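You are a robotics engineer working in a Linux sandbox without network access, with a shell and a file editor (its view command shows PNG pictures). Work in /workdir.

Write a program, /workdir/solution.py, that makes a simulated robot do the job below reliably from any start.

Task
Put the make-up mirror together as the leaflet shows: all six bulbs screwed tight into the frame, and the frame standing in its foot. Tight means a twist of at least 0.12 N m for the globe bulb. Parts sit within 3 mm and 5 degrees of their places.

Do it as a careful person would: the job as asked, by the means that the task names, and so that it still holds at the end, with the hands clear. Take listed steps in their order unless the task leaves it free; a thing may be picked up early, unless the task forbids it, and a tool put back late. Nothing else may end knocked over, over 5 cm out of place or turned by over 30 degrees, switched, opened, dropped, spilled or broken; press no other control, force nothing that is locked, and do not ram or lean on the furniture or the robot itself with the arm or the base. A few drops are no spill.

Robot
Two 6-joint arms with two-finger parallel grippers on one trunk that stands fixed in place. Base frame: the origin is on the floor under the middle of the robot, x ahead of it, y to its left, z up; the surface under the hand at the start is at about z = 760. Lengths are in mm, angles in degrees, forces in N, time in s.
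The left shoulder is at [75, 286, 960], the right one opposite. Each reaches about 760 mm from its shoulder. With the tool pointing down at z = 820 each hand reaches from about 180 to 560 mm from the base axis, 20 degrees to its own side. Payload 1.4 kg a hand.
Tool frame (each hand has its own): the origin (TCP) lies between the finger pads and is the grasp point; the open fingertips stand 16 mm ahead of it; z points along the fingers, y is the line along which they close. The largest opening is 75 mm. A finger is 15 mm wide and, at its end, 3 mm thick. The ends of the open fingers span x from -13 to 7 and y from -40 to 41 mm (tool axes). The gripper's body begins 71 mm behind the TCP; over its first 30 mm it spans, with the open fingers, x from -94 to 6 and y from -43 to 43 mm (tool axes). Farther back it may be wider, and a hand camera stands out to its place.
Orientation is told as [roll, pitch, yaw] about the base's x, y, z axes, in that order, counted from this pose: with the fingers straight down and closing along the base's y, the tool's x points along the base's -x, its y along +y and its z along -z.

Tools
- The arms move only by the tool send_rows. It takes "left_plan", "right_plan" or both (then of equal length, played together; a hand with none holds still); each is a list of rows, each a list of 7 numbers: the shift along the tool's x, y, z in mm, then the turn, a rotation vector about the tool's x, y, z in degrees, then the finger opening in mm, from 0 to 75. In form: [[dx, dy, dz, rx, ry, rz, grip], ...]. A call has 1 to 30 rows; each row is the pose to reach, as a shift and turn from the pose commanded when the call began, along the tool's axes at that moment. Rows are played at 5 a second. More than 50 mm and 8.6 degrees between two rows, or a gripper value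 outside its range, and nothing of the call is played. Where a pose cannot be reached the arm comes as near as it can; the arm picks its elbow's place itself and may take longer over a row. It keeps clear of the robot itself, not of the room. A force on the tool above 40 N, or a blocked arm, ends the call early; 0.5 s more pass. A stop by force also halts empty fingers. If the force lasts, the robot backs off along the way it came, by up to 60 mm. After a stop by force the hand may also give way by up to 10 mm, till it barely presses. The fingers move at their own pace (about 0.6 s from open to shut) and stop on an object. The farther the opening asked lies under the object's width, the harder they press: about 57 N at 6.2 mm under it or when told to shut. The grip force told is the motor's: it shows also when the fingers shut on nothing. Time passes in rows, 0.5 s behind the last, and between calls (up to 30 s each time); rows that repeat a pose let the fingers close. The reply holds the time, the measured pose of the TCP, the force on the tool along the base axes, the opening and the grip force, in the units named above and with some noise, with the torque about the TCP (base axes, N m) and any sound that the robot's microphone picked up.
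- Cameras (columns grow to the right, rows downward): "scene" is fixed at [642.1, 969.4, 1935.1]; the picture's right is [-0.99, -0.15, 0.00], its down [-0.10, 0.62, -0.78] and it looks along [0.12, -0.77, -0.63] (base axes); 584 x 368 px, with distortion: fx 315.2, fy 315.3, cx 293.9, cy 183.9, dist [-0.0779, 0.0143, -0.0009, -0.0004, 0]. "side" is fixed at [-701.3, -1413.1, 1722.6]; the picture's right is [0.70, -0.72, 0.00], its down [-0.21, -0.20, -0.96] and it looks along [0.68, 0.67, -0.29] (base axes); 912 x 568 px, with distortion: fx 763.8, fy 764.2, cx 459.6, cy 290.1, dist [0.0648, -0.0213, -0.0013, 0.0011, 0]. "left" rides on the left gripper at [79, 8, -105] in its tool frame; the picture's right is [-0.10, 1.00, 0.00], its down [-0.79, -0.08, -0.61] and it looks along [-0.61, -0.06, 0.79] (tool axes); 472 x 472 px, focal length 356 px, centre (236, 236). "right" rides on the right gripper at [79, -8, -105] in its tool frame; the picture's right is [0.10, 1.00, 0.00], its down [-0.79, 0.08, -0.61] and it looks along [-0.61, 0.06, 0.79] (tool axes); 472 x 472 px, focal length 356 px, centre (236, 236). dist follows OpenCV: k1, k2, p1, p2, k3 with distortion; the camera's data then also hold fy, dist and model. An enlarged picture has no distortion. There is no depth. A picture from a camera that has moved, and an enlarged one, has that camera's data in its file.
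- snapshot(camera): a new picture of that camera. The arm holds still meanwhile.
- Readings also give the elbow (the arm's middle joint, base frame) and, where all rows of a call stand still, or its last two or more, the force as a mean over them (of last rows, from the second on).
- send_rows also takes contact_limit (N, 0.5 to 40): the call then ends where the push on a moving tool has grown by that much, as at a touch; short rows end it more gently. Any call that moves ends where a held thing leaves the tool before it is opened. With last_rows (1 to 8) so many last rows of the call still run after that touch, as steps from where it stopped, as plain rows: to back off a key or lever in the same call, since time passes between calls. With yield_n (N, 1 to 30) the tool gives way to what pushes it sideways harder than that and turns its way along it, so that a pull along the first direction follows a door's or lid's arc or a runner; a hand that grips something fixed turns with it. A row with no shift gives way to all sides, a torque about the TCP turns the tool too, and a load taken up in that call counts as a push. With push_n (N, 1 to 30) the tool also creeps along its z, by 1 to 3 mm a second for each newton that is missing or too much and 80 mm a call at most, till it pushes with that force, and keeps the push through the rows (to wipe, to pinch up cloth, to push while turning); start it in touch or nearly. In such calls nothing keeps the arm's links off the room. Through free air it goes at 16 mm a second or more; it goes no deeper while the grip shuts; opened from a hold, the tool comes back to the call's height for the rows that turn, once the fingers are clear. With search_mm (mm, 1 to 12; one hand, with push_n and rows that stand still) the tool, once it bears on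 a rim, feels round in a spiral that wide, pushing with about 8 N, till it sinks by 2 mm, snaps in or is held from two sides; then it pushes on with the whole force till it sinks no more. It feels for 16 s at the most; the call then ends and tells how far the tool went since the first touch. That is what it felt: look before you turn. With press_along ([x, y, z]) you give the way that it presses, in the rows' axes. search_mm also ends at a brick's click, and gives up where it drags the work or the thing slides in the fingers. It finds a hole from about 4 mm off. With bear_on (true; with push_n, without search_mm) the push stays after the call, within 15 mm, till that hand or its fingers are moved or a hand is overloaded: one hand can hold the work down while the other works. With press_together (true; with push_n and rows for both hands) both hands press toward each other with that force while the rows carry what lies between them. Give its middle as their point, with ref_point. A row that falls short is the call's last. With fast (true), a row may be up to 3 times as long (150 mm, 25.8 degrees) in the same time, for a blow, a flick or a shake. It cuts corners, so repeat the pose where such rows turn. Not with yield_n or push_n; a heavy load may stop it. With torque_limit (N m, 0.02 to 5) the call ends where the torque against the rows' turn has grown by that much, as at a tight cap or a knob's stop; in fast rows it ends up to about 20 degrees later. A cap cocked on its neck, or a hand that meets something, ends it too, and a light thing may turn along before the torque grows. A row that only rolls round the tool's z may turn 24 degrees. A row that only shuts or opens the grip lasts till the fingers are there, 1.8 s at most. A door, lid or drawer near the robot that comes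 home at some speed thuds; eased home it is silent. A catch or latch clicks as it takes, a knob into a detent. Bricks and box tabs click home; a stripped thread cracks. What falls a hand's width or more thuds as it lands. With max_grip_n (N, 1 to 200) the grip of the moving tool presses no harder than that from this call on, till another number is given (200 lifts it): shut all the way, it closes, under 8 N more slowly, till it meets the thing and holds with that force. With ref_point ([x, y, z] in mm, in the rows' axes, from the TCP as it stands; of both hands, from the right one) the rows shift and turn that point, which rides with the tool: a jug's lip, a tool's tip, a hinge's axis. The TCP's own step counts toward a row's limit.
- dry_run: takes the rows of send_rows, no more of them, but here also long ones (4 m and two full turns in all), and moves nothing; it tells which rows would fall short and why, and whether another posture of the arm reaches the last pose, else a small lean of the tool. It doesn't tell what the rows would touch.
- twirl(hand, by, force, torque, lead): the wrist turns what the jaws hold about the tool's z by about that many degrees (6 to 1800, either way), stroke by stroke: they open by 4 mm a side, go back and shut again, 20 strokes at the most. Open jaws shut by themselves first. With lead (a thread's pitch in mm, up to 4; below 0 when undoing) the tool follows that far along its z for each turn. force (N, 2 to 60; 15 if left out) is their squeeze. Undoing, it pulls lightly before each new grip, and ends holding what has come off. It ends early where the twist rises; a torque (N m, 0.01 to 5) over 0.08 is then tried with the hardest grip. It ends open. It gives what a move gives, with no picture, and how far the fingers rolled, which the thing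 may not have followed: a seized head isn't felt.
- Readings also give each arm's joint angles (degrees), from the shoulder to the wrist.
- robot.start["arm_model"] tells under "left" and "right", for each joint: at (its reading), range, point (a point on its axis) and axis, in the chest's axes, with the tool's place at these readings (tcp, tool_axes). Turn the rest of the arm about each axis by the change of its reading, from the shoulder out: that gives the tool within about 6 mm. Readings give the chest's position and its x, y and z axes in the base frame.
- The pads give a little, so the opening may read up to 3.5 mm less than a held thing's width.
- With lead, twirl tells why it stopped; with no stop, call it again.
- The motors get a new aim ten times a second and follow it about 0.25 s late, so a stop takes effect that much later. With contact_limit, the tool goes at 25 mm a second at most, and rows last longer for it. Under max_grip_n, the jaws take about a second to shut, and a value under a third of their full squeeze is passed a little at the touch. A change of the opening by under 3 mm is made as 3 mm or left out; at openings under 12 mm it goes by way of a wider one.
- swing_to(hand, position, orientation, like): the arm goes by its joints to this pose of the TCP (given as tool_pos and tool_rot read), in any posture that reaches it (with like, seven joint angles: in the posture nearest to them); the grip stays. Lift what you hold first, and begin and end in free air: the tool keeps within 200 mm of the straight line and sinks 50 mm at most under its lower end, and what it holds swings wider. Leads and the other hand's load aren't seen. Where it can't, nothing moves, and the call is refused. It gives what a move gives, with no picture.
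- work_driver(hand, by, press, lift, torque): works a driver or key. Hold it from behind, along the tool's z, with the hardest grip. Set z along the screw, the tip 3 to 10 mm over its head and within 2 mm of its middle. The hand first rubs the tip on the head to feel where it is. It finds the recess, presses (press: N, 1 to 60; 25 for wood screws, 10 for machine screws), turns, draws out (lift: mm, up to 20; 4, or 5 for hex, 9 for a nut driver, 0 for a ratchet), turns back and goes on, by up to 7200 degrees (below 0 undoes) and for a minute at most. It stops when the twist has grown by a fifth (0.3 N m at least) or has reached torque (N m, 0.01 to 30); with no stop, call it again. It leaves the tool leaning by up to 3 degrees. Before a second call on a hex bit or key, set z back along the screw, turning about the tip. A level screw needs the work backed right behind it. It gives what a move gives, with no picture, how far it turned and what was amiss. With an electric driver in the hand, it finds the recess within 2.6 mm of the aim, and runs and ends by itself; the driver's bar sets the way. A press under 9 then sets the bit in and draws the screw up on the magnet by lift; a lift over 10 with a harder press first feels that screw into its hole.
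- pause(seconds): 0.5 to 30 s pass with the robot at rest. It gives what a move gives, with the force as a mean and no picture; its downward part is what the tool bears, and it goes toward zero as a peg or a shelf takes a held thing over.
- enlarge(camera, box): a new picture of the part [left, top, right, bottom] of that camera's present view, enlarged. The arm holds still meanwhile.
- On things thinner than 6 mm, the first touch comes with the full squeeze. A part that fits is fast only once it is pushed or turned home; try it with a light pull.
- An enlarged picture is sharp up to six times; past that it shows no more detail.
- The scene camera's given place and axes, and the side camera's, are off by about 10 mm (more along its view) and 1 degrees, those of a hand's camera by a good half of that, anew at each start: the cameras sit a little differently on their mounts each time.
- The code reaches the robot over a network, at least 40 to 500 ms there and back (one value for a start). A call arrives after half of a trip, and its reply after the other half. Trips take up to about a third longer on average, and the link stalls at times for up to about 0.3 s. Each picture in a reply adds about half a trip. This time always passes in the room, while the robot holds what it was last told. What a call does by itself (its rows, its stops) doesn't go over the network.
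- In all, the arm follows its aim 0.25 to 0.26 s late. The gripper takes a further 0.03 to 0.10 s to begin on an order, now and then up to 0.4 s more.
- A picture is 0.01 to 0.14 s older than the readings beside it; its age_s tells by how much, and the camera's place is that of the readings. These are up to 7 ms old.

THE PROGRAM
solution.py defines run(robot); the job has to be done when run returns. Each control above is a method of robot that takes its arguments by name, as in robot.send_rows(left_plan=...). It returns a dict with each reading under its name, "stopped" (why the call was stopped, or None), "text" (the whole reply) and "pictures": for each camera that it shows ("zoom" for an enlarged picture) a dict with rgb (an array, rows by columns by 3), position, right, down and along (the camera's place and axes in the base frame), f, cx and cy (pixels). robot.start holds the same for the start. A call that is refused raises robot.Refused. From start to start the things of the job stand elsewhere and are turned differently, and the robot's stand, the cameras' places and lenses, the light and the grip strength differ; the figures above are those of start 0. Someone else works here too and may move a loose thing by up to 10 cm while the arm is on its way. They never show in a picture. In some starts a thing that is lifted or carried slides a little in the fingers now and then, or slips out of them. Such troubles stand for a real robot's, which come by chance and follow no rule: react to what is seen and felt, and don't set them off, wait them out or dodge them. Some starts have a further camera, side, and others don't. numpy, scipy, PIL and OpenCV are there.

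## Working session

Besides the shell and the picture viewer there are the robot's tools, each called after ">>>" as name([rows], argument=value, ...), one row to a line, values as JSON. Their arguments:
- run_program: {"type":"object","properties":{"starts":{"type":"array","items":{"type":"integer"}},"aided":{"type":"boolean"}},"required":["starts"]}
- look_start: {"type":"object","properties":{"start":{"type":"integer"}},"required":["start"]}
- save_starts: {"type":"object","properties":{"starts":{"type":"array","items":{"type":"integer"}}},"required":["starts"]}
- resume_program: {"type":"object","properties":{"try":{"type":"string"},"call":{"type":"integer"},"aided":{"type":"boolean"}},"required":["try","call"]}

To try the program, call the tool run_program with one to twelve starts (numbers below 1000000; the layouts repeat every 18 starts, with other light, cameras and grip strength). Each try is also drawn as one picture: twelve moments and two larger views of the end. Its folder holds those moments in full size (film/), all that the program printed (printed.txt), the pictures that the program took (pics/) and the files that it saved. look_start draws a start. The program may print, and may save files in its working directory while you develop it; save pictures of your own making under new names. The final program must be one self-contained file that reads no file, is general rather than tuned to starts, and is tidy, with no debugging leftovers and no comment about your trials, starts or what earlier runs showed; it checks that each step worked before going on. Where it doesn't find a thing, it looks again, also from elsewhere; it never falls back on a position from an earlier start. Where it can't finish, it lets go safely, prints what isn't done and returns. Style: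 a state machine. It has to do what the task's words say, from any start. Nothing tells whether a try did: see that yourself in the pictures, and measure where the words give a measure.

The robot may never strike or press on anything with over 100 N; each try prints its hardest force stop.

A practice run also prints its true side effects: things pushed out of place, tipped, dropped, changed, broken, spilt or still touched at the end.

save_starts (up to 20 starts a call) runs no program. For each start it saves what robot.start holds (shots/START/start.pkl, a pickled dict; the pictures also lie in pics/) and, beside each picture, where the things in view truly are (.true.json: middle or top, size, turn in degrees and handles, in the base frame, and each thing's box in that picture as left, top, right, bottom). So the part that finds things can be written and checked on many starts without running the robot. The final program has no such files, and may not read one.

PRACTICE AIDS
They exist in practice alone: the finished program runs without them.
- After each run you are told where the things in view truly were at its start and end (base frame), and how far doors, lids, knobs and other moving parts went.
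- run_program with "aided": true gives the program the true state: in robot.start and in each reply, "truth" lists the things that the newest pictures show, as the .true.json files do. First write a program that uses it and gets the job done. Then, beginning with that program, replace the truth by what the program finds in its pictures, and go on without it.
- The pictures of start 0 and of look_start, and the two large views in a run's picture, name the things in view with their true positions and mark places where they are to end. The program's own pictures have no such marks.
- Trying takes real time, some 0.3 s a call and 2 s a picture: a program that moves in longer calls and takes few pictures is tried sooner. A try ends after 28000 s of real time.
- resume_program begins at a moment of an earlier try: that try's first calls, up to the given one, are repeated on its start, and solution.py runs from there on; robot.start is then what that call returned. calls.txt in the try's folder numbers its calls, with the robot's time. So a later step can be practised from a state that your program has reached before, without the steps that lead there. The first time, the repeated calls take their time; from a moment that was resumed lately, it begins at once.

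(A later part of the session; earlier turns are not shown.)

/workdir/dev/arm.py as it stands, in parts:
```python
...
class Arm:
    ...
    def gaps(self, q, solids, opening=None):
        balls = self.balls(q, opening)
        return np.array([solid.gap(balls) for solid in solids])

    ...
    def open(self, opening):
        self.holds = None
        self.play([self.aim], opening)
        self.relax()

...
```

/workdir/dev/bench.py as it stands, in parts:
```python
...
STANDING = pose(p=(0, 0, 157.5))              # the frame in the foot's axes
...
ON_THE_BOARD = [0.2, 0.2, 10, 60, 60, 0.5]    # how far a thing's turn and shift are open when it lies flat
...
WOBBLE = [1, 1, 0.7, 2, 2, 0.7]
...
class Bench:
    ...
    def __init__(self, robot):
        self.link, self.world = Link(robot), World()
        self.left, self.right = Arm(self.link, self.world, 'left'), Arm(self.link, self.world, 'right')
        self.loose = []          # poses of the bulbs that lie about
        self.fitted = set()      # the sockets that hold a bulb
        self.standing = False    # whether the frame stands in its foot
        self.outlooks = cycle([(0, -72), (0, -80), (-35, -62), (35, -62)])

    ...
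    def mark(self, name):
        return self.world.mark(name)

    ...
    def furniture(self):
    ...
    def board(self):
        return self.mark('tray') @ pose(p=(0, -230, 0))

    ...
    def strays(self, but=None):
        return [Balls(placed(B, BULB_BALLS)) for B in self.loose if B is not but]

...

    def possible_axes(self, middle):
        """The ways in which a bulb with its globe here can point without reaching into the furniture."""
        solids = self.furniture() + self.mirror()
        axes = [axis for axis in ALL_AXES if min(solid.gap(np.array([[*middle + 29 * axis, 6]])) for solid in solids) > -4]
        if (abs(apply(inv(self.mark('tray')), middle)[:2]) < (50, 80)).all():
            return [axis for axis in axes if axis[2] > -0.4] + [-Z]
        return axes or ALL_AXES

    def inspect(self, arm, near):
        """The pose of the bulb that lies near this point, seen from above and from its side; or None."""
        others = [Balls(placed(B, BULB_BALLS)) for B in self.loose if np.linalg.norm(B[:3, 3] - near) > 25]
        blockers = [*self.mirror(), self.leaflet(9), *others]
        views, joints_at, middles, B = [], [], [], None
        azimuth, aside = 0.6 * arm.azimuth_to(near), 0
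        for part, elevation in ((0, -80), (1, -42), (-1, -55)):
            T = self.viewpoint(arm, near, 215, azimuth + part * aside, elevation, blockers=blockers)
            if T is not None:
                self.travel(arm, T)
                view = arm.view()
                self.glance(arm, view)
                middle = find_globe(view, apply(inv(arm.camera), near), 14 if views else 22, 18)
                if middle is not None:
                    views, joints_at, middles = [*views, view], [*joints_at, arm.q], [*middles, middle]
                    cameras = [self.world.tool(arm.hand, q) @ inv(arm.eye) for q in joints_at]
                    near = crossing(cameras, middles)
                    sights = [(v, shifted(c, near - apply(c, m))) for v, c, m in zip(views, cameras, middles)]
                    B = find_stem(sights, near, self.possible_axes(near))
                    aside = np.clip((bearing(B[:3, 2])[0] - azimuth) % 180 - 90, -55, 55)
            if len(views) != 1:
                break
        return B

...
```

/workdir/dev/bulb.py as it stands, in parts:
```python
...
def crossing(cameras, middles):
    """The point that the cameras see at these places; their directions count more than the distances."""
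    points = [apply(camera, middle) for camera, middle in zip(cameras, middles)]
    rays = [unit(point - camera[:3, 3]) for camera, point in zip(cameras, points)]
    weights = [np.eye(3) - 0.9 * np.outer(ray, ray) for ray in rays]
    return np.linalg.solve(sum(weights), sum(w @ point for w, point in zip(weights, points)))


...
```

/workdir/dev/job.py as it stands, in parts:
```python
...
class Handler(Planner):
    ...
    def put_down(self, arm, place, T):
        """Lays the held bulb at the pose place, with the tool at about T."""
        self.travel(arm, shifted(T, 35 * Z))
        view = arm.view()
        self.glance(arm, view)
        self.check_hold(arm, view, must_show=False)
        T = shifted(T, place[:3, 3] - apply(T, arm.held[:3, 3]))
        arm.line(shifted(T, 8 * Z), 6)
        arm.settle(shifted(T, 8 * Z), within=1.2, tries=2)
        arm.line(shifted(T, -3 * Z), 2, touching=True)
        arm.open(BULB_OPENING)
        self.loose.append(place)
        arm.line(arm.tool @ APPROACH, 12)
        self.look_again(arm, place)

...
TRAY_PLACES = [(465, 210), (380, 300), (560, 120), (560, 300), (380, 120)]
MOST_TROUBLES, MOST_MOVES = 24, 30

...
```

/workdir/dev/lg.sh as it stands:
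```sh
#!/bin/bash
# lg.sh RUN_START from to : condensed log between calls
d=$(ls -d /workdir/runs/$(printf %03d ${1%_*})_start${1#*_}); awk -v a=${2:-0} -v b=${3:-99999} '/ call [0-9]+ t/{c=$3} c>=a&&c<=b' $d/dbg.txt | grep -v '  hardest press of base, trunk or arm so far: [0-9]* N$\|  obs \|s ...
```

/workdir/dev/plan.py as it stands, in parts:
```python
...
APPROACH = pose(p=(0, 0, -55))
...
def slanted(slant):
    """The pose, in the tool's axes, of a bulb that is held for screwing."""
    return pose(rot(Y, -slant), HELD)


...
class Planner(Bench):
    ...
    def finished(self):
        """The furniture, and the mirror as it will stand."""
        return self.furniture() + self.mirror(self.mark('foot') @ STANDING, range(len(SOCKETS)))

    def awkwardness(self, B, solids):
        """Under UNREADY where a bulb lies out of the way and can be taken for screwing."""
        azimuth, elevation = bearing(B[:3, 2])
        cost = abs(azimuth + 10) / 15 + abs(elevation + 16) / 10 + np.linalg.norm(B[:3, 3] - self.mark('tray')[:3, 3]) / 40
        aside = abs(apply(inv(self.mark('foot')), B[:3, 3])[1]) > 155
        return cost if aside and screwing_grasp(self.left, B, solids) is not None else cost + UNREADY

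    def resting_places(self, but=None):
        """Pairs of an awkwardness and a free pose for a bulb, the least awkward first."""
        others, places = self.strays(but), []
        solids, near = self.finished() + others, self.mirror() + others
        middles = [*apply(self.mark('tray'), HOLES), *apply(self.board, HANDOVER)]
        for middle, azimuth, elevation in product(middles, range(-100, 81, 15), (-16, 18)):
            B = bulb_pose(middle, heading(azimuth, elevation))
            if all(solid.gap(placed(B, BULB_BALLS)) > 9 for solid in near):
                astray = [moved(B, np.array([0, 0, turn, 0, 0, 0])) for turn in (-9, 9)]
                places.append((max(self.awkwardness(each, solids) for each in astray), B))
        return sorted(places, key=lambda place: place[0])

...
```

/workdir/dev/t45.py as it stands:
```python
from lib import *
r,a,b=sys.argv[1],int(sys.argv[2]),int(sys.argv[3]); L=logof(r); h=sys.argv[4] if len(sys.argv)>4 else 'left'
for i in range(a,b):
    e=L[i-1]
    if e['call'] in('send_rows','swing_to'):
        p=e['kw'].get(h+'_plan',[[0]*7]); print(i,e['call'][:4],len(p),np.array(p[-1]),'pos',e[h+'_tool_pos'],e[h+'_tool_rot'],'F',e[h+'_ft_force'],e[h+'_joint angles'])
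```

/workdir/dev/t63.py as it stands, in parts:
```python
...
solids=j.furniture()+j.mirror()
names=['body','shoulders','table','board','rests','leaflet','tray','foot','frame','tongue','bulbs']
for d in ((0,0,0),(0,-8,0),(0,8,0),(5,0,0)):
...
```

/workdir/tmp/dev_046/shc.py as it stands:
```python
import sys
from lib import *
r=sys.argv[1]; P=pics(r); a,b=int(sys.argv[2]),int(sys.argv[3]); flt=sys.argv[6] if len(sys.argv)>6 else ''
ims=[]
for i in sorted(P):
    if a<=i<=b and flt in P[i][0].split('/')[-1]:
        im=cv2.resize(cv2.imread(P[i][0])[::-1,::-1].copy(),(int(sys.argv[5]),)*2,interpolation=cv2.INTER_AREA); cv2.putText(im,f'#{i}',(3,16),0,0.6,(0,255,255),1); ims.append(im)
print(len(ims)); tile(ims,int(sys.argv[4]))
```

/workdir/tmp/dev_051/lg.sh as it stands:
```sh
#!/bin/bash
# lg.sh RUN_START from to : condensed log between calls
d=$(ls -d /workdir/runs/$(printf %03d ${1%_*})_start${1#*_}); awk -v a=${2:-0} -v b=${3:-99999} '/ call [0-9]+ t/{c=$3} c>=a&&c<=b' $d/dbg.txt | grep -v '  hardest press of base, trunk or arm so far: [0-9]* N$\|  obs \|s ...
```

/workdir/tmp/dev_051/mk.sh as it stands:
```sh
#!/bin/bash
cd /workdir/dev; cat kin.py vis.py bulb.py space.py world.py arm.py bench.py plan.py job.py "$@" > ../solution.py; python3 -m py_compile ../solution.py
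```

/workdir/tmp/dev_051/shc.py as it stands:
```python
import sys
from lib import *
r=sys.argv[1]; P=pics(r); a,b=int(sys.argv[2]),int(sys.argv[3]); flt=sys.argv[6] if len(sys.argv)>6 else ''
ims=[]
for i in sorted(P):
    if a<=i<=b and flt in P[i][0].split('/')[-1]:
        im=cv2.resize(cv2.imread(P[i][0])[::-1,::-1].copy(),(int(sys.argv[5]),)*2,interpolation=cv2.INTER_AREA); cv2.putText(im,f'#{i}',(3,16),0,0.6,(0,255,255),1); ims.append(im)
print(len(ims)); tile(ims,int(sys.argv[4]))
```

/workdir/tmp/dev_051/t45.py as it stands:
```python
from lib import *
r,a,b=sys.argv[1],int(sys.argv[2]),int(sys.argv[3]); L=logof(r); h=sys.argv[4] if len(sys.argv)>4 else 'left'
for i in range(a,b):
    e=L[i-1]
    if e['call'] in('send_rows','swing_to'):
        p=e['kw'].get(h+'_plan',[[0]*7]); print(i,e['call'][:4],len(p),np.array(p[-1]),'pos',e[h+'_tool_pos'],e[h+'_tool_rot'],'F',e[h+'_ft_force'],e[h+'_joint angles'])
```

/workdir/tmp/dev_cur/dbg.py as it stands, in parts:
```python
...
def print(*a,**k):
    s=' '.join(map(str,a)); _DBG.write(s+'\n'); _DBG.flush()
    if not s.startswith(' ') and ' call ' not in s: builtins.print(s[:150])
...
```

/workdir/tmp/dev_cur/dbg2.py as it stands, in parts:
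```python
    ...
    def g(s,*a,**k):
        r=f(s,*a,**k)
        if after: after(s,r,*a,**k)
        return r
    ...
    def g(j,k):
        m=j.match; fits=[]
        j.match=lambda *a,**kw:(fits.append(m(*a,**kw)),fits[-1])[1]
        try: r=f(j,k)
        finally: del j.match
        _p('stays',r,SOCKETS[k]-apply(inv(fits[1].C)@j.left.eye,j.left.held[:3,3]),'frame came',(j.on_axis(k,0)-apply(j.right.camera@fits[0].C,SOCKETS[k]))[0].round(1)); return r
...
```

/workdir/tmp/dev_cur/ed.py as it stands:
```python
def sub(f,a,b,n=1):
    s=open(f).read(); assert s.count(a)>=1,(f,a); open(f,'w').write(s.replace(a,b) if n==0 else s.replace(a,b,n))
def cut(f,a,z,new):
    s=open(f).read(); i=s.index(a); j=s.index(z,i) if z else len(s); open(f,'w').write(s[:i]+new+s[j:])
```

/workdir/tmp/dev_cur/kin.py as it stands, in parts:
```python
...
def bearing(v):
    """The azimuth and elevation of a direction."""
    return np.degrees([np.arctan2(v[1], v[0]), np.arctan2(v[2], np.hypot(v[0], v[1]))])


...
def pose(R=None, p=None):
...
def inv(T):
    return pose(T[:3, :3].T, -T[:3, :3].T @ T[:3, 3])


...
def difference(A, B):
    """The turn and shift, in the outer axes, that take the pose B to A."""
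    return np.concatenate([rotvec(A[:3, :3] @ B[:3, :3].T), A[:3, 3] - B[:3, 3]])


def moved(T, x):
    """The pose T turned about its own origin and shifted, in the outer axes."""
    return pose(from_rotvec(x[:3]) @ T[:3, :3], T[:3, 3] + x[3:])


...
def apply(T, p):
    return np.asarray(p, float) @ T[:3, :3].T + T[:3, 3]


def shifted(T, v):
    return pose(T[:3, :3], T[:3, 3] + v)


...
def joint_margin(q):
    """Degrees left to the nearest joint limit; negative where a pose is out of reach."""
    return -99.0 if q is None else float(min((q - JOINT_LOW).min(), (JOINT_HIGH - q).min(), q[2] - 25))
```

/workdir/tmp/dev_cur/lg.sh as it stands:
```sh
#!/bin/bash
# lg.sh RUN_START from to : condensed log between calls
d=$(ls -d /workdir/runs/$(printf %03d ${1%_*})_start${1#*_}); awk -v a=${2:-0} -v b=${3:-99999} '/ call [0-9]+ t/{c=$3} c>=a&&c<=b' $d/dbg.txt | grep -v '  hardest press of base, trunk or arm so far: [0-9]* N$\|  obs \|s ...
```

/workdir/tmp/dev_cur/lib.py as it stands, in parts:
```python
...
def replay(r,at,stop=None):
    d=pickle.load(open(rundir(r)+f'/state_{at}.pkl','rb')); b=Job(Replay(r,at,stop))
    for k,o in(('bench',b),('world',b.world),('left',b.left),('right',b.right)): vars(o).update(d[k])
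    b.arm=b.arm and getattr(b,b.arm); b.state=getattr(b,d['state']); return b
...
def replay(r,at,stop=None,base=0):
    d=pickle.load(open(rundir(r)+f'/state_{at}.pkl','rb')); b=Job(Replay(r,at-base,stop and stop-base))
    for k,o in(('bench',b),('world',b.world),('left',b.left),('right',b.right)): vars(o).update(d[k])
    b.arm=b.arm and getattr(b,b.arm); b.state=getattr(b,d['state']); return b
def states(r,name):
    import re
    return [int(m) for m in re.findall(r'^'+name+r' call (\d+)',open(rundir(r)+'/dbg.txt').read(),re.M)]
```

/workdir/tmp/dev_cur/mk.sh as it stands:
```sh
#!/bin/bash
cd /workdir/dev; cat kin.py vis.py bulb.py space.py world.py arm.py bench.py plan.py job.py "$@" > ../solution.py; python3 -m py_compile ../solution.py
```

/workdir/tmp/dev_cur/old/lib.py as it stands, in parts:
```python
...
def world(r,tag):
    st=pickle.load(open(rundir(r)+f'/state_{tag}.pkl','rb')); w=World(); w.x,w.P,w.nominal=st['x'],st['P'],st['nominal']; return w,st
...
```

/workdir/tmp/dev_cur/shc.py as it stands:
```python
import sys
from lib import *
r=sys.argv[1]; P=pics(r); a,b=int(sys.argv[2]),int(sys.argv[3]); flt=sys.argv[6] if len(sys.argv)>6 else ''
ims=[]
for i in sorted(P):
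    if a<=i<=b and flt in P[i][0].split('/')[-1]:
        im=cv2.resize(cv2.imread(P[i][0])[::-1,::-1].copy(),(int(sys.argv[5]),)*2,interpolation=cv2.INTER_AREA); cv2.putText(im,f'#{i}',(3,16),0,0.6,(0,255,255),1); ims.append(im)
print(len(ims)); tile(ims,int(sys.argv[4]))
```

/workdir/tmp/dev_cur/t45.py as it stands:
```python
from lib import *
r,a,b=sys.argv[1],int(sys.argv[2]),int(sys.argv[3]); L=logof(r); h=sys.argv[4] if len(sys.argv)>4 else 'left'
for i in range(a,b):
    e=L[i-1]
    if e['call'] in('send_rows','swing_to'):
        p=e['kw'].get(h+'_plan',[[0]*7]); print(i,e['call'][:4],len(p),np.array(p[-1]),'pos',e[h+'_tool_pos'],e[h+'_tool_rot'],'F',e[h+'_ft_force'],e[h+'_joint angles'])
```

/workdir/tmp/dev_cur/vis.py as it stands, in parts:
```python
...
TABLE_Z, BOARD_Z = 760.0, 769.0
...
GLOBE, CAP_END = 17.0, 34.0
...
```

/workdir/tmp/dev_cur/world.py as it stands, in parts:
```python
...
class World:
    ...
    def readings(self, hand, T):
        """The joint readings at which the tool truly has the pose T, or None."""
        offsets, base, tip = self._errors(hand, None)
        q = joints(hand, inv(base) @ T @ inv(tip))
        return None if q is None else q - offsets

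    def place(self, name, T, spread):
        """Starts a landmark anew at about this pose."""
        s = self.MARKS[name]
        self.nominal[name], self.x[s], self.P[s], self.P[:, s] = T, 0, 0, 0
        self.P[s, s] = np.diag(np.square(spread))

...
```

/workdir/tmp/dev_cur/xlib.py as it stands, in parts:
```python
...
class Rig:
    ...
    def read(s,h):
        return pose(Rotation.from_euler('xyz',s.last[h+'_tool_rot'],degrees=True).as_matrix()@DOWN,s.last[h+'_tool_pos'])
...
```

>>> resume_program(try="056_start43", call=255)

```text
start 43: the program ran to its end; ended at 2830 s after 1368 calls; force stops 0; side effects: none; picture: runs/058_start43/film.png
truly, at the start (base frame, mm): pink mirror frame middle [415.0, -208.0, 818.0], turned -180.0 degrees; globe bulb middle [323.0, 241.0, 783.0], turned -63.0 degrees; globe bulb middle [310.0, 90.0, 783.0], turned -162.0 degrees; globe bulb middle [311.0, 336.0, 786.0], turned 112.0 degrees; globe bulb middle [495.0, 402.0, 786.0], turned -141.0 degrees; globe bulb middle [385.0, 403.0, 786.0], turned 118.0 degrees; globe bulb middle [384.0, 2.0, 786.0], turned -60.0 degrees; mirror kit board middle [415.0, 30.0, 782.0], turned -90.0 degrees; pink mirror foot middle [475.0, 30.0, 785.0], turned -90.0 degrees; mirror kit leaflet middle [643.0, 30.0, 893.0], turned -90.0 degrees
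truly, at the end (base frame, mm): pink mirror frame middle [462.0, 30.0, 904.0], turned -89.0 degrees; globe bulb middle [432.0, -38.0, 996.0], turned -89.0 degrees; globe bulb middle [435.0, 98.0, 856.0], turned -85.0 degrees; globe bulb middle [435.0, -38.0, 926.0], turned -90.0 degrees; globe bulb middle [432.0, 98.0, 926.0], turned -86.0 degrees; globe bulb middle [437.0, -38.0, 856.0], turned -92.0 degrees; globe bulb middle [430.0, 98.0, 996.0], turned 80.0 degrees; mirror kit board middle [415.0, 30.0, 782.0], turned -90.0 degrees
fetch: stopped in row 5 (left hand): the held thing left the tool; the commanded pose is now the measured one
recover: the bulb is not to be seen between the fingers
fetch: the bulb has slid in the fingers
fetch: a bulb is no longer where it lay
The mirror stands in its foot, with all six bulbs tight.
```

```bash
cd /workdir/dev && ./lg.sh 58_43 0 99999 150 | grep -v "stroke\|  bulb \[\| bulb \[" | grep -B4 -A9 "^fetch: \|^recover: " | cut -c1-150 | head -n 70
```

```text
fetch call 255 t 513.1 cpu 0
  #4 left again (-38,166,33 -18/-14) (-36,166,33 -19/-15)
  # 12 send_rows STOP stopped in row 5 (left hand): the held thing left the tool; the commanded pose is now the measured one
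fetch: stopped in row 5 (left hand): the held thing left the tool; the commanded pose is now the measured one
recover call 267 t 535.9 cpu 4
recover: the bulb is not to be seen between the fingers
recover call 272 t 541.0 cpu 6
survey call 276 t 545.4 cpu 6
  #28 standing [ 0.09 -1.36  0.7  -4.83  0.51  0.7 ]
  #60 scan (34,229,33 -15/-16) (-36,295,32 -9/-14) (-33,229,32 -40/-14) (38,295,32 -13/-15) (-35,166,34 -12/-6) (35,166,33 -6/-16)
move_bulb call 315 t 632.0 cpu 31
  #64 left again (-35,166,34 -12/-6) (-35,166,34 -12/-7)
  #73 picked [-5.26 -0.06  8.55] meant [-2.  0.  7.] open 33.2 z [ 0.  0. -1.] axis [-0.97 -0.21  0.12]
  #86 left again (-35,165,33 -10/-16) (-36,166,33 -9/-16)
  #86 put (-35,165,33 -10/-16) tilt 9
fetch call 341 t 686.2 cpu 42
  #90 left again (-36,166,33 -9/-16) (-36,165,33 -8/-16)
  #106 picked [ 7.26  0.08 -4.74] meant [-3. -0.  7.] open 31.2 z [ 0.67 -0.1  -0.74] axis [-0.53 -0.    0.85]
fetch: the bulb has slid in the fingers
recover call 361 t 720.6 cpu 47
  #121 left again (-35,85,17 -10/-16) (-33,86,18 -13/-19)
  #121 put (-35,85,17 -10/-16) tilt 41
survey call 376 t 748.7 cpu 52
  #128 standing [-0.03 -1.79  0.32 -5.63  0.4   0.83]
  #168 scan (36,295,32 -13/-15) (-37,296,34 -10/-14) (-34,230,32 -40/-14) (34,230,32 -16/-16) (-33,82,17 -12/-19) (13,360,16 123/-20) (35,164,32 -6/-1
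move_bulb call 423 t 852.4 cpu 78
  #172 left again (13,360,16 123/-20) (12,360,16 123/-20)
  #183 picked [-2.73 -0.    7.56] meant [-2. -0.  7.] open 32.0 z [ 0.  0. -1.] axis [-0.94  0.04  0.35]
--
  #394 picked [ 2.28 -0.39 16.78] meant [-2.  0.  7.] open 31.6 z [ 0.48 -0.13 -0.87] axis [-0.66  0.02  0.75]
  #407 left again (-35,165,33 -10/-16) (-34,166,33 -14/-14)
  #407 put (-35,165,33 -10/-16) tilt 33
fetch call 662 t 1262.3 cpu 117
fetch: a bulb is no longer where it lay
recover call 664 t 1267.5 cpu 117
survey call 668 t 1271.3 cpu 117
  #420 standing [-0.08 -2.32  0.36 -6.63  0.69  1.25]
  #452 scan (-34,230,32 -40/-13) (37,232,32 -16/-15) (38,297,32 -14/-15) (-34,166,33 -14/-13) (35,165,31 -5/-16)
fetch call 707 t 1346.4 cpu 132
  #456 left again (-34,166,33 -14/-13) (-34,165,33 -15/-14)
  #473 picked [-3.25  0.03  6.67] meant [-3. -0.  7.] open 32.0 z [ 0.67 -0.18 -0.72] axis [-0.53 -0.    0.85]
  #475 watch 3 [65.3  -5.83] 388 (-70, 15)
start_bulb call 731 t 1388.5 cpu 137
```

```bash
cd /workdir/dev && ./mk.sh dbg.py dbg2.py && rm -rf ../tmp/dev_cur && mkdir -p ../tmp/dev_cur && cp *.py *.sh ../tmp/dev_cur/
```

```text
(no output)
```

>>> run_program(starts=[45,48,52,47,49,50])

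```text
start 45: the program ran to its end; ended at 2427 s after 1423 calls; force stops 0; side effects: none; picture: runs/059_start45/film.png
truly, at the start (base frame, mm): pink mirror frame middle [415.0, -258.0, 818.0], turned 180.0 degrees; globe bulb middle [491.0, 96.0, 783.0], turned 50.0 degrees; globe bulb middle [312.0, 133.0, 783.0], turned -84.0 degrees; globe bulb middle [466.0, 340.0, 786.0], turned -136.0 degrees; globe bulb middle [312.0, -26.0, 785.0], turned -61.0 degrees; globe bulb middle [326.0, 307.0, 783.0], turned 62.0 degrees; globe bulb middle [344.0, 71.0, 786.0], turned 170.0 degrees; mirror kit board middle [415.0, -20.0, 782.0], turned -90.0 degrees; pink mirror foot middle [475.0, -20.0, 785.0], turned -90.0 degrees; mirror kit leaflet middle [643.0, -20.0, 893.0], turned -90.0 degrees
truly, at the end (base frame, mm): pink mirror frame middle [463.0, -20.0, 904.0], turned -89.0 degrees; globe bulb middle [431.0, 47.0, 996.0], turned -88.0 degrees; globe bulb middle [436.0, 47.0, 856.0], turned -89.0 degrees; globe bulb middle [433.0, 47.0, 926.0], turned -89.0 degrees; globe bulb middle [436.0, -89.0, 926.0], turned -89.0 degrees; globe bulb middle [438.0, -88.0, 856.0], turned 71.0 degrees; globe bulb middle [433.0, -89.0, 996.0], turned -89.0 degrees
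start_bulb: the bulb has slid in the fingers
The mirror stands in its foot, with all six bulbs tight.

start 48: the program ran to its end; ended at 2789 s after 1476 calls; force stops 0; side effects: none; picture: runs/059_start48/film.png
truly, at the start (base frame, mm): pink mirror frame middle [415.0, -257.0, 818.0], turned 180.0 degrees; globe bulb middle [362.0, 70.0, 783.0], turned -7.0 degrees; globe bulb middle [316.0, 270.0, 783.0], turned 87.0 degrees; globe bulb middle [380.0, -14.0, 786.0], turned 138.0 degrees; globe bulb middle [365.0, -77.0, 786.0], turned 48.0 degrees; globe bulb middle [430.0, 94.0, 789.0], turned -68.0 degrees; globe bulb middle [460.0, 364.0, 786.0], turned 135.0 degrees; mirror kit board middle [415.0, -20.0, 782.0], turned -90.0 degrees; pink mirror foot middle [475.0, -20.0, 785.0], turned -90.0 degrees; mirror kit leaflet middle [643.0, -20.0, 893.0], turned -90.0 degrees
truly, at the end (base frame, mm): pink mirror frame middle [464.0, -21.0, 904.0], turned -89.0 degrees; globe bulb middle [436.0, -89.0, 926.0], turned -88.0 degrees; globe bulb middle [433.0, -89.0, 996.0], turned -88.0 degrees; globe bulb middle [431.0, 47.0, 996.0], turned -90.0 degrees; globe bulb middle [438.0, -89.0, 856.0], turned -88.0 degrees; globe bulb middle [434.0, 47.0, 926.0], turned -87.0 degrees
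move_bulb: the bulb is not where it should be
The mirror stands in its foot, with all six bulbs tight.

start 52: the program ran to its end; ended at 2401 s after 1403 calls; force stops 0; side effects: none; picture: runs/059_start52/film.png
truly, at the start (base frame, mm): pink mirror frame middle [465.0, -308.0, 818.0], turned 180.0 degrees; globe bulb middle [469.0, 313.0, 783.0], turned 117.0 degrees; globe bulb middle [565.0, 258.0, 783.0], turned 27.0 degrees; globe bulb middle [374.0, 97.0, 784.0], turned 51.0 degrees; globe bulb middle [420.0, 42.0, 788.0], turned -115.0 degrees; globe bulb middle [377.0, 223.0, 786.0], turned -52.0 degrees; globe bulb middle [408.0, -98.0, 786.0], turned -29.0 degrees; mirror kit board middle [465.0, -70.0, 782.0], turned -90.0 degrees; pink mirror foot middle [525.0, -70.0, 785.0], turned -90.0 degrees; mirror kit leaflet middle [693.0, -70.0, 893.0], turned -90.0 degrees
truly, at the end (base frame, mm): pink mirror frame middle [513.0, -71.0, 904.0], turned -89.0 degrees; globe bulb middle [483.0, -140.0, 996.0], turned -88.0 degrees; globe bulb middle [485.0, -140.0, 926.0], turned 88.0 degrees; globe bulb middle [486.0, -4.0, 856.0], turned -89.0 degrees; globe bulb middle [483.0, -4.0, 926.0], turned -88.0 degrees; globe bulb middle [488.0, -140.0, 856.0], turned -88.0 degrees; globe bulb middle [481.0, -4.0, 996.0], turned -83.0 degrees; pink mirror foot middle [524.0, -71.0, 785.0], turned -89.0 degrees
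The mirror stands in its foot, with all six bulbs tight.

start 47: the program ran to its end; ended at 4173 s after 2141 calls; force stops 0; side effects: none; picture: runs/059_start47/film.png
truly, at the start (base frame, mm): pink mirror frame middle [415.0, -208.0, 818.0], turned 180.0 degrees; globe bulb middle [525.0, 333.0, 783.0], turned 24.0 degrees; globe bulb middle [498.0, 395.0, 783.0], turned -99.0 degrees; globe bulb middle [409.0, 398.0, 785.0], turned -84.0 degrees; globe bulb middle [299.0, 353.0, 785.0], turned -98.0 degrees; globe bulb middle [331.0, 168.0, 785.0], turned 10.0 degrees; globe bulb middle [362.0, 72.0, 786.0], turned 133.0 degrees; mirror kit board middle [415.0, 30.0, 782.0], turned -90.0 degrees; pink mirror foot middle [475.0, 30.0, 785.0], turned -90.0 degrees; mirror kit leaflet middle [643.0, 30.0, 893.0], turned -90.0 degrees
truly, at the end (base frame, mm): pink mirror frame middle [461.0, 31.0, 904.0], turned -89.0 degrees; globe bulb middle [431.0, 98.0, 926.0], turned -91.0 degrees; globe bulb middle [431.0, -38.0, 996.0], turned -88.0 degrees; globe bulb middle [434.0, 98.0, 856.0], turned 85.0 degrees; globe bulb middle [428.0, 98.0, 996.0], turned -89.0 degrees; globe bulb middle [434.0, -38.0, 926.0], turned -87.0 degrees; globe bulb middle [436.0, -38.0, 856.0], turned -89.0 degrees; mirror kit board middle [415.0, 30.0, 782.0], turned -90.0 degrees
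choose: there is no bulb that can be taken
choose: there is no bulb that can be taken
choose: there is no bulb that can be taken
choose: there is no bulb that can be taken
choose: there is no bulb that can be taken
choose: there is no bulb that can be taken
choose: there is no bulb that can be taken
The mirror stands in its foot, with all six bulbs tight.

start 49: the program ran to its end; ended at 3122 s after 1565 calls; force stops 0; side effects: none; picture: runs/059_start49/film.png
truly, at the start (base frame, mm): pink mirror frame middle [515.0, -208.0, 818.0], turned -180.0 degrees; globe bulb middle [504.0, 7.0, 783.0], turned 37.0 degrees; globe bulb middle [482.0, 380.0, 783.0], turned 2.0 degrees; globe bulb middle [393.0, 88.0, 786.0], turned 93.0 degrees; globe bulb middle [430.0, 285.0, 786.0], turned -16.0 degrees; globe bulb middle [427.0, 194.0, 783.0], turned -76.0 degrees; globe bulb middle [482.0, 87.0, 785.0], turned 64.0 degrees; mirror kit board middle [515.0, 30.0, 782.0], turned -90.0 degrees; pink mirror foot middle [575.0, 30.0, 785.0], turned -90.0 degrees
truly, at the end (base frame, mm): pink mirror frame middle [562.0, 31.0, 904.0], turned -90.0 degrees; globe bulb middle [536.0, -37.0, 856.0], turned -85.0 degrees; globe bulb middle [531.0, -37.0, 996.0], turned -88.0 degrees; globe bulb middle [536.0, 99.0, 856.0], turned -88.0 degrees; globe bulb middle [533.0, 99.0, 926.0], turned -90.0 degrees; globe bulb middle [534.0, -37.0, 926.0], turned -89.0 degrees; globe bulb middle [531.0, 99.0, 996.0], turned -88.0 degrees
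move_bulb: a finger has come down on something
The mirror stands in its foot, with all six bulbs tight.

start 50: the program ran to its end; ended at 2653 s after 1506 calls; force stops 0; side effects: none; picture: runs/059_start50/film.png
truly, at the start (base frame, mm): pink mirror frame middle [515.0, -208.0, 818.0], turned 180.0 degrees; globe bulb middle [502.0, 63.0, 783.0], turned 27.0 degrees; globe bulb middle [408.0, 159.0, 783.0], turned -13.0 degrees; globe bulb middle [417.0, 303.0, 786.0], turned -81.0 degrees; globe bulb middle [507.0, 379.0, 783.0], turned 58.0 degrees; globe bulb middle [405.0, -20.0, 786.0], turned -90.0 degrees; globe bulb middle [481.0, 140.0, 786.0], turned 106.0 degrees; mirror kit board middle [515.0, 30.0, 782.0], turned -90.0 degrees; pink mirror foot middle [575.0, 30.0, 785.0], turned -90.0 degrees
truly, at the end (base frame, mm): pink mirror frame middle [563.0, 30.0, 904.0], turned -89.0 degrees; globe bulb middle [531.0, 98.0, 996.0], turned -88.0 degrees; globe bulb middle [535.0, -38.0, 926.0], turned -88.0 degrees; globe bulb middle [538.0, -38.0, 856.0], turned -92.0 degrees; globe bulb middle [536.0, 98.0, 856.0], turned -92.0 degrees; globe bulb middle [533.0, 98.0, 926.0], turned -88.0 degrees; globe bulb middle [533.0, -38.0, 996.0], turned -88.0 degrees
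move_bulb: stopped in row 5 (left hand): the held thing left the tool; the commanded pose is now the measured one
The mirror stands in its foot, with all six bulbs tight.
```

```bash
cd /workdir/dev && ./lg.sh 59_47 0 99999 170 | grep "scan\|again\|put\|^choose\|^fetch\|^take" | cut -c1-170 | head -n 70; echo; ./lg.sh 59_45 | grep -B9 "has slid" | cut -c1-160; ./lg.sh 59_45 0 99999 200 | grep -B6 "has slid" | head -n 1;  grep -B7 "has slid" ../runs/059_start45/dbg.txt | grep -o "hold \[[^]]*\]"
```

```text
  #48 scan (-82,132,16 100/1) (-123,330,16 -8/0) (-16,372,16 6/0) (89,377,17 -137/-18) (107,315,16 -65/-19) (-60,41,16 43/1)
  #52 left again (-82,132,16 100/1) (-82,134,16 100/0)
  #76 left again (-35,295,33 -25/-16) (-34,296,31 -29/-13)
  #76 put (-35,295,33 -25/-16) tilt 4
  #80 left again (-16,372,16 6/0) (-14,373,14 6/1)
  #101 left again (35,230,33 -10/-16) (35,232,32 -15/-15)
  #101 put (35,230,33 -10/-16) tilt 17
  #105 left again (-123,330,16 -8/0) (-124,330,16 -8/0)
  #126 left again (-35,230,33 -10/-16) (-35,231,31 -12/-15)
  #126 put (-35,230,33 -10/-16) tilt 16
  #130 left again (-35,231,31 -12/-15) (-35,231,31 -9/-2)
  #151 left again (-35,230,33 -10/-16) (-35,231,31 -14/-14)
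  #151 put (-35,230,33 -10/-16) tilt 14
  #155 left again (-35,231,31 -14/-14) (-35,231,31 -12/-2)
  #175 left again (-35,230,33 -10/-16) (-34,231,32 -9/-14)
  #175 put (-35,230,33 -10/-16) tilt 13
  #179 left again (-34,231,32 -9/-14) (-34,231,31 -9/-15)
  #201 left again (-35,230,33 -10/-16) (-34,231,32 -12/-14)
  #201 put (-35,230,33 -10/-16) tilt 1
  #205 left again (-34,231,32 -12/-14) (-34,230,33 -12/-14)
  #227 left again (-35,230,33 -10/-16) (-34,231,32 -12/-15)
  #227 put (-35,230,33 -10/-16) tilt 2
  #231 left again (-34,231,32 -12/-15) (-34,231,31 -11/-3)
  #251 left again (-35,230,33 -10/-16) (-33,231,33 -10/-16)
  #251 put (-35,230,33 -10/-16) tilt 2
  #255 left again (89,377,16 -137/-18) (90,377,17 -137/-19)
  #277 left again (35,295,33 -70/-16) (35,294,33 -61/-15)
  #277 put (35,295,33 -70/-16) tilt 3
  #281 left again (-60,41,16 43/1) (-60,41,16 43/-1)
  #303 left again (-35,165,33 -10/-16) (-35,164,31 -8/-15)
  #303 put (-35,165,33 -10/-16) tilt 15
take_frame call 303 t 702.3 cpu 175
fetch call 351 t 789.5 cpu 180
  #355 left again (-36,166,31 -8/-15) (-36,166,33 -10/-15)
  #539 left again (-35,232,33 -10/-16) (-34,230,33 -11/-16)
  #560 left again (-35,230,33 -10/-16) (-35,231,32 -10/-15)
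  #560 put (-35,230,33 -10/-16) tilt 0
  #564 left again (-35,231,32 -10/-15) (-36,230,33 -10/-15)
  #586 left again (-35,230,33 -10/-16) (-35,231,33 -12/-15)
  #586 put (-35,230,33 -10/-16) tilt 0
  #590 left again (-35,231,33 -12/-15) (-35,231,31 -14/-15)
  #612 left again (-35,230,33 -10/-16) (-36,230,32 -6/-15)
  #612 put (-35,230,33 -10/-16) tilt 1
  #616 left again (-36,230,32 -6/-15) (-36,230,33 -8/-14)
  #636 left again (-35,230,33 -10/-16) (-36,231,32 -10/-15)
  #636 put (-35,230,33 -10/-16) tilt 1
  #640 left again (-36,231,32 -10/-15) (-36,231,31 -7/-3)
  #661 left again (-35,230,33 -10/-16) (-37,231,31 -11/-15)
  #661 put (-35,230,33 -10/-16) tilt 13
  #665 left again (-37,231,31 -11/-15) (-37,231,33 -9/-15)
  #689 left again (-35,230,33 -10/-16) (-34,231,32 -10/-6)
  #689 put (-35,230,33 -10/-16) tilt 0
  #693 left again (-34,231,32 -10/-6) (-34,231,31 -10/-4)
  #715 left again (-35,230,33 -10/-16) (-34,231,30 -14/-4)
  #715 put (-35,230,33 -10/-16) tilt 3
  #719 left again (-34,231,30 -14/-4) (-35,231,32 -15/-14)
  #741 left again (-35,230,33 -10/-16) (-35,231,32 -10/-14)
  #741 put (-35,230,33 -10/-16) tilt 13
  #745 left again (-35,231,32 -10/-14) (-35,231,31 -12/-15)
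  #765 left again (-35,230,33 -10/-16) (-36,231,31 -9/-15)
  #765 put (-35,230,33 -10/-16) tilt 1
  #769 left again (-36,231,31 -9/-15) (-36,230,33 -9/-14)
  #789 left again (-35,230,33 -10/-16) (-35,230,32 -11/-14)
  #789 put (-35,230,33 -10/-16) tilt 1
  #793 left again (-35,230,32 -11/-14) (-35,231,31 -9/-13)
  #815 left again (-35,230,33 -10/-16) (-35,231,33 -12/-15)
  #815 put (-35,230,33 -10/-16) tilt 3
  #819 left again (-35,231,33 -12/-15) (-35,231,32 -12/-14)
  #843 left again (-35,230,33 -10/-16) (-35,231,33 -10/-15)
  #843 put (-35,230,33 -10/-16) tilt 12

  #992 left again (33,295,32 -85/-13) (36,293,32 -88/-14)
  #1017 picked [ 4.29  0.02 -4.21] meant [-3. -0.  7.] open 31.6 z [ 0.02 -0.74 -0.67] axis [-0.47 -0.    0.88]
  #1019 watch 2 [65.33 -8.01] 380 (-70, 15)
start_bulb call 1020 t 1766.8 cpu 192
  #1024 shift [ 0.9  -0.52  1.59]
  #1028 bulb [-50.3   -0.02   0.31] tip [-1.02 -0.98] slant 26.6 side -1.1
  #1035 bulb [-37.31   0.78   2.96] tip [0.95 1.33] slant 26.6 side -1.1
  #1040 bulb [-39.81  -1.21   2.38] tip [-1.1  0.7] slant 26.6 side -1.1
  #1040 lined up, error [ 0.01  0.01 -0.03]
start_bulb: the bulb has slid in the fingers
start_bulb call 1020 t 1766.8 cpu 192
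hold [ 5.66  0.11 -5.09]
hold [ 5.69 -0.06 -5.21]
hold [ 5.7  0.1 -5.2]
```

```bash
cd /workdir/dev && cat > t65.py <<'E'
from lib import *
r='59_47'; S=states(r,'move_bulb'); print(S)
names=['body','shoulders','table','board','rests','leaflet','tray','foot','frame','tongue','bulbs']
for at in (S[5],S[12],S[14]):
    j=replay(r,at); B=j.bulb; print(at,apply(inv(j.board),B[:3,3]),bearing(B[:3,2]),j.limit, 'board',j.board[:3,3],'barred',len(j.left.barred))
    solids=j.finished()+j.strays(B)
    for slant in (28,32,24,36):
        T=B@inv(slanted(slant))
        for w in (T,T@pose(p=-15*Z),T@APPROACH,shifted(T,50*Z)):
            q=j.world.readings('left',w); g=j.left.gaps(q,solids,46); k=g.argmin(); print('  ',slant,'margin %.1f'%joint_margin(q),q.round(),(names+['stray']*6)[k],'%.1f'%g[k],end=';')
        print()
E
python3 t65.py | cut -c1-330
```

```text
[48, 76, 101, 126, 151, 175, 201, 227, 251, 277, 534, 560, 586, 612, 636, 661, 689, 715, 741, 765, 789, 815, 843, 867, 1063, 1089, 1119, 1145, 1171, 1199]
175 [-34.21 230.59  32.17] [ -9.43 -14.37] 51.37493013779056 board [406.14  26.11 770.23] barred 0
   28 margin -2.2 [  7.   5. 161. -36.  88.   1.] tray -0.5;   28 margin -3.8 [  7.  -1. 163. -32.  88.   1.] body 0.3;   28 margin -6.6 [  7. -19. 166. -17.  88.   1.] body -10.6;   28 margin 2.8 [  7. -10. 156. -16.  88.   1.] body 16.8;
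   32 margin 1.7 [  7.   4. 157. -27.  89.   1.] tray -0.7;   32 margin 0.3 [  7.  -2. 159. -23.  89.   1.] body 1.4;   32 margin -1.7 [  7. -17. 161.  -9.  88.   1.] body 2.7;   32 margin 6.9 [  7.  -9. 152.  -9.  89.   1.] body 24.0;
   24 margin -5.8 [  7.   7. 165. -46.  88.   1.] tray -0.4;   24 margin -7.8 [  7.   0. 167. -41.  88.   1.] body -0.1;   24 margin -11.4 [  7. -20. 170. -25.  88.   1.] body -24.0;   24 margin -1.2 [  7. -11. 160. -23.  88.   1.] body 12.6;
   36 margin 5.6 [  7.   4. 153. -20.  89.   1.] tray -0.7;   36 margin 4.6 [  7.  -1. 154. -16.  89.   1.] body 3.4;   36 margin 3.3 [  7. -15. 156.  -3.  89.   1.] body 15.7;   36 margin 11.1 [  7.  -7. 148.  -3.  89.   1.] body 32.7;
586 [-35.3  230.63  33.23] [-12.2  -15.26] 51.43297826357043 board [403.87  23.67 770.1 ] barred 0
   28 margin -1.3 [  6.   4. 160. -34.  86.  -1.] tray 0.5;   28 margin -2.8 [  6.  -2. 162. -29.  86.  -1.] body 1.7;   28 margin -5.3 [  5. -19. 164. -14.  86.  -1.] body -6.6;   28 margin 3.9 [  6. -10. 155. -14.  86.  -0.] body 19.7;
   32 margin 2.6 [  7.   4. 156. -25.  87.  -1.] tray 0.4;   32 margin 1.4 [  6.  -2. 158. -21.  87.  -1.] body 3.0;   32 margin -0.4 [  6. -17. 159.  -7.  86.  -1.] body 6.6;   32 margin 8.0 [  7.  -9. 151.  -7.  87.  -1.] body 27.3;
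   24 margin -4.9 [  6.   6. 164. -43.  86.  -0.] tray 0.7;   24 margin -6.8 [  6.  -0. 166. -39.  86.  -1.] body 1.2;   24 margin -10.1 [  5. -20. 169. -22.  85.  -1.] body -20.0;   24 margin -0.2 [  6. -11. 159. -21.  86.  -0.] body 14.7;
   36 margin 6.6 [  7.   4. 152. -18.  87.  -1.] tray 0.4;   36 margin 5.6 [  7.  -1. 153. -14.  87.  -1.] body 5.5;   36 margin 4.5 [  6. -15. 154.  -1.  87.  -1.] body 19.5;   36 margin 12.1 [  7.  -7. 147.  -1.  87.  -1.] body 36.3;
636 [-36.09 230.51  32.17] [-10.01 -15.31] 51.27843846401217 board [403.75  23.67 770.14] barred 0
   28 margin -1.5 [  7.   4. 160. -34.  89.   2.] tray -0.6;   28 margin -3.0 [  7.  -2. 162. -30.  89.   2.] body 0.2;   28 margin -5.6 [  7. -19. 165. -15.  89.   1.] body -7.6;   28 margin 3.6 [  7. -10. 155. -14.  89.   2.] body 17.9;
   32 margin 2.4 [  8.   4. 157. -26.  89.   2.] tray -0.7;   32 margin 1.1 [  7.  -2. 158. -21.  89.   2.] body 1.5;   32 margin -0.7 [  7. -17. 160.  -8.  89.   1.] body 5.6;   32 margin 7.7 [  8.  -9. 151.  -8.  89.   2.] body 25.6;
   24 margin -5.1 [  7.   6. 164. -44.  89.   2.] tray -0.4;   24 margin -7.0 [  7.  -0. 166. -39.  89.   2.] body -0.4;   24 margin -10.4 [  7. -20. 169. -23.  88.   1.] body -21.0;   24 margin -0.4 [  7. -11. 159. -21.  89.   2.] body 12.9;
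   36 margin 6.4 [  8.   4. 153. -18.  89.   2.] tray -0.7;   36 margin 5.4 [  8.  -1. 154. -14.  89.   2.] body 3.8;   36 margin 4.2 [  7. -15. 155.  -1.  89.   1.] body 18.6;   36 margin 11.9 [  8.  -7. 147.  -1.  89.   2.] body 34.6;
```

```bash
cd /workdir/dev && python3 - <<'E'
exec(open('ed.py').read())
sub('plan.py','''                astray = [moved(B, np.array([0, 0, turn, 0, 0, 0])) for turn in (-9, 9)]
                places.append((max(self.awkwardness(each, solids) for each in astray), B))
''','''                astray = [moved(B, np.array([0, 0, turn, -3, 0, -1])) for turn in (-9, 9)]
                tried = sum(abs(difference(B, place)).max() < 20 for place in self.laid)
                places.append((max(self.awkwardness(each, solids) for each in astray) + 1.5 * tried, B))
''')
sub('bench.py','''        self.fitted = set()      # the sockets that hold a bulb
''','''        self.laid = []           # poses at which bulbs have been laid down
        self.fitted = set()      # the sockets that hold a bulb
''')
sub('job.py','''        self.loose.append(place)
''','''        self.loose.append(place)
        self.laid.append(place)
''')
sub('bench.py','''                    near = crossing(cameras, middles)
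''','''                    near = self.supported(crossing(cameras, middles))
''')
sub('bench.py','''    def possible_axes(self, middle):''','''    def supported(self, middle):
        """A globe's middle, raised where it seems to have sunk into what it lies on."""
        gap = min(solid.gap(np.array([[*middle, GLOBE - 0.5]])) for solid in self.furniture())
        return middle + np.clip(-gap, 0, 3) * Z

    def possible_axes(self, middle):''')
sub('job.py','MOST_TROUBLES, MOST_MOVES = 24, 30','MOST_TROUBLES, MOST_MOVES = 24, 45')
E
cat > t66.py <<'E'
from lib import *
r='59_47'; j=replay(r,175); j.laid=[]
for c,B in j.resting_places(j.bulb)[:8]: print('%.1f'%c,apply(inv(j.board),B[:3,3]).round(),bearing(B[:3,2]).round())
for x in (365,415,465,515,565):
  for y in (-120,-20,80):
    j.world.x[:]=0; j.world.place('tray',pose(p=(x,y+230,BOARD_Z)),ON_THE_BOARD); j.world.place('foot',pose(p=(x+60,y,BOARD_Z)),ON_THE_BOARD); j.world.place('frame',j.mark('foot')@STANDING,WOBBLE); j.loose=[]
    R=j.resting_places(); d={}
    for c,B in R:
        if c<50: d.setdefault(tuple(apply(inv(j.board),B[:3,3])[:2].round().astype(int).tolist()),[]).append(int(round(bearing(B[:3,2])[0])))
    print(x,y,{k:(v[0],len(v)) for k,v in d.items()})
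E
python3 t66.py
```

```text
2.6 [ 35. 165.  33.] [-10. -16.]
2.6 [ 35. 295.  33.] [-10. -16.]
2.6 [-35. 165.  33.] [-10. -16.]
2.8 [-35. 230.  33.] [-25. -16.]
3.6 [ 35. 165.  33.] [-25. -16.]
3.6 [ 35. 165.  33.] [  5. -16.]
3.6 [ 35. 295.  33.] [-25. -16.]
3.6 [ 35. 295.  33.] [  5. -16.]
365 -120 {(35, 230): (-10, 9), (35, 165): (-10, 7), (35, 295): (-10, 11), (-35, 230): (-55, 4), (-35, 165): (-55, 4), (-35, 295): (-70, 3)}
365 -20 {(35, 230): (-10, 8), (35, 165): (-10, 7), (35, 295): (-10, 11), (-35, 165): (-55, 4), (-35, 295): (-55, 3), (-35, 230): (-70, 2)}
365 80 {(35, 230): (-10, 8), (35, 165): (-10, 7), (35, 295): (-10, 10), (-35, 230): (-55, 2), (-35, 295): (-55, 3), (-35, 165): (-70, 2)}
415 -120 {(35, 230): (-10, 9), (-35, 230): (-10, 11), (35, 165): (-10, 7), (35, 295): (-10, 12), (-35, 165): (-10, 10), (-35, 295): (-10, 11)}
415 -20 {(35, 230): (-10, 8), (-35, 230): (-10, 9), (35, 165): (-10, 8), (35, 295): (-10, 12), (-35, 165): (-10, 10), (-35, 295): (-10, 11)}
415 80 {(35, 230): (-10, 8), (-35, 230): (-10, 9), (35, 165): (-10, 7), (35, 295): (-10, 11), (-35, 165): (-10, 9), (-35, 295): (-10, 10)}
465 -120 {(35, 230): (-10, 9), (-35, 230): (-10, 10), (35, 165): (-10, 7), (35, 295): (-10, 12), (-35, 165): (-10, 10), (-35, 295): (-10, 12)}
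465 -20 {(35, 230): (-10, 9), (-35, 230): (-10, 9), (35, 165): (-10, 8), (35, 295): (-10, 12), (-35, 165): (-10, 11), (-35, 295): (-10, 11)}
465 80 {(35, 230): (-10, 8), (-35, 230): (-10, 9), (35, 165): (-10, 7), (35, 295): (-10, 11), (-35, 165): (-10, 9), (-35, 295): (-10, 11)}
515 -120 {(35, 230): (-10, 8), (-35, 230): (-10, 11), (35, 165): (-10, 7), (35, 295): (-10, 10), (-35, 165): (-10, 10), (-35, 295): (-10, 12)}
515 -20 {(35, 230): (-10, 9), (-35, 230): (-10, 10), (35, 165): (-10, 7), (35, 295): (-10, 10), (-35, 165): (-10, 10), (-35, 295): (-10, 12)}
515 80 {(35, 230): (-10, 8), (-35, 230): (-10, 9), (35, 165): (-10, 6), (35, 295): (-10, 10), (-35, 165): (-10, 9), (-35, 295): (-10, 11)}
565 -120 {(35, 230): (-10, 7), (-35, 230): (-10, 9), (35, 165): (-10, 6), (35, 295): (-10, 8), (-35, 165): (-10, 9), (-35, 295): (-10, 10)}
565 -20 {(35, 230): (-10, 8), (-35, 230): (-10, 10), (35, 165): (-10, 6), (35, 295): (-10, 8), (-35, 165): (-10, 9), (-35, 295): (-10, 11)}
565 80 {(35, 230): (-10, 7), (-35, 230): (-10, 9), (35, 165): (-10, 6), (35, 295): (-10, 9), (-35, 165): (-10, 9), (-35, 295): (-10, 11)}
```

```bash
cd /workdir/dev && ./lg.sh 59_49 | grep -B5 -A3 "come down" | cut -c1-170; ./lg.sh 59_50 | grep -B4 -A6 "^move_bulb: stopped" | cut -c1-170; ./lg.sh 59_48 | grep -B4 -A6 "^move_bulb: the" | cut -c1-170
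```

```text
survey call 0 t 0.0 cpu 0
  #52 scan (-85,177,17 -116/-18) (-83,269,17 -105/0) (-39,351,17 41/-19) (-26,58,17 154/1) (-12,-27,14 77/-18) (-112,64,18 -177/-1)
move_bulb call 52 t 119.7 cpu 34
  #56 left again (-83,269,17 -105/0) (-82,268,16 -104/-1)
move_bulb: a finger has come down on something
recover call 61 t 157.1 cpu 43
survey call 66 t 164.2 cpu 43
  #111 scan (-83,175,16 -116/-19) (-82,268,17 -104/-1) (-24,58,15 154/0) (-38,349,16 41/-19) (-11,-27,14 77/-18) (-112,64,17 -178/0)
  #178 put (-35,165,33 -10/-16) tilt 3
move_bulb call 178 t 415.1 cpu 113
  #182 left again (-119,-45,18 0/1) (-119,-45,17 0/1)
  # 191 send_rows STOP stopped in row 5 (left hand): the held thing left the tool; the commanded pose is now the measured one
move_bulb: stopped in row 5 (left hand): the held thing left the tool; the commanded pose is now the measured one
recover call 191 t 452.1 cpu 121
survey call 195 t 455.8 cpu 121
  #242 scan (-34,294,33 -73/-13) (-33,229,32 30/-14) (-34,165,34 -13/-14) (37,294,32 -40/-15) (-14,357,16 -25/-19) (-115,-22,18 -27/-19)
move_bulb call 242 t 567.1 cpu 150
  #246 left again (-115,-22,18 -27/-19) (-113,-21,18 -26/-19)
  #257 picked [-3.62 -0.25  5.36] meant [-2.  0.  7.] open 32.8 z [ 0.22 -0.13 -0.97] axis [-0.82  0.06  0.56]
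  #205 left again (-35,295,33 -10/-16) (-34,296,31 -8/-15)
  #205 put (-35,295,33 -10/-16) tilt 16
move_bulb call 205 t 478.9 cpu 135
  #209 left again (37,384,16 46/0) (39,382,16 46/1)
move_bulb: the bulb is not where it should be
recover call 211 t 503.7 cpu 142
survey call 215 t 507.8 cpu 142
  #258 scan (-34,295,33 -8/-15) (-35,230,33 -11/-15) (-33,166,33 19/-16) (35,232,31 -11/-15) (99,355,15 -126/56) (-58,-48,18 -43/1)
move_bulb call 258 t 609.2 cpu 175
  #262 left again (99,355,14 -126/56) (99,355,15 -124/55)
  #271 picked [-2.22 -0.05  6.07] meant [-2.  0.  7.] open 32.2 z [ 0.  0. -1.] axis [ 0.58  0.04 -0.82]
```

```bash
cd /workdir/dev && python3 t45.py 59_49 56 64 | cut -c1-190; python3 shc.py 59_49 55 62 4 330 && cp ../tmp/a.png ../tmp/b.png; python3 shc.py 59_48 258 272 6 250 left; python3 -c "
import cv2,numpy as np
a,b=cv2.imread('/workdir/tmp/a.png'),cv2.imread('/workdir/tmp/b.png')
w=max(a.shape[1],b.shape[1]); cv2.imwrite('/workdir/tmp/a.png',np.vstack([np.pad(x,((0,0),(0,w-x.shape[1]),(0,0))) for x in (b,a)]))"
```

```text
57 send 19 [-21.36  13.97  44.34  35.86   9.39  82.75  46.  ] pos [438.4, 309.7, 845.1] [-0.3, -15.6, -106.9] F [-3.1, -0.9, -0.4] [-1.7, 30.5, 0.0, 95.8, 59.0, 75.3, -109.3]
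59 send 8 [-1.5  -1.93 43.11  0.44 -0.01 -0.54 41.  ] pos [436.8, 297.7, 808.5] [-0.4, -15.8, -107.4] F [0.7, 1.0, 2.4] [0.0, 33.7, 0.0, 99.8, 51.6, 75.1, -108.1]
61 send 9 [-0.62 -1.61 19.96  0.07  0.33 -0.44 41.  ] pos [436.1, 295.0, 802.1] [-0.5, -15.0, -106.1] F [2.1, 3.0, 9.5] [0.7, 34.1, 0.0, 100.9, 49.6, 75.7, -106.0]
62 send 1 [ 0.  0.  0.  0.  0.  0. 46.] pos [435.2, 295.1, 802.0] [-0.5, -15.0, -106.1] F [-0.2, 2.6, 10.0] [0.7, 33.9, 0.0, 101.2, 49.4, 75.7, -106.0]
63 swin 1 [0 0 0 0 0 0 0] pos [434.9, 295.9, 803.0] [-0.6, -14.9, -106.0] F [-1.5, 0.3, 0.3] [0.6, 33.8, 0.0, 101.2, 49.7, 75.8, -106.0]
3
7
```

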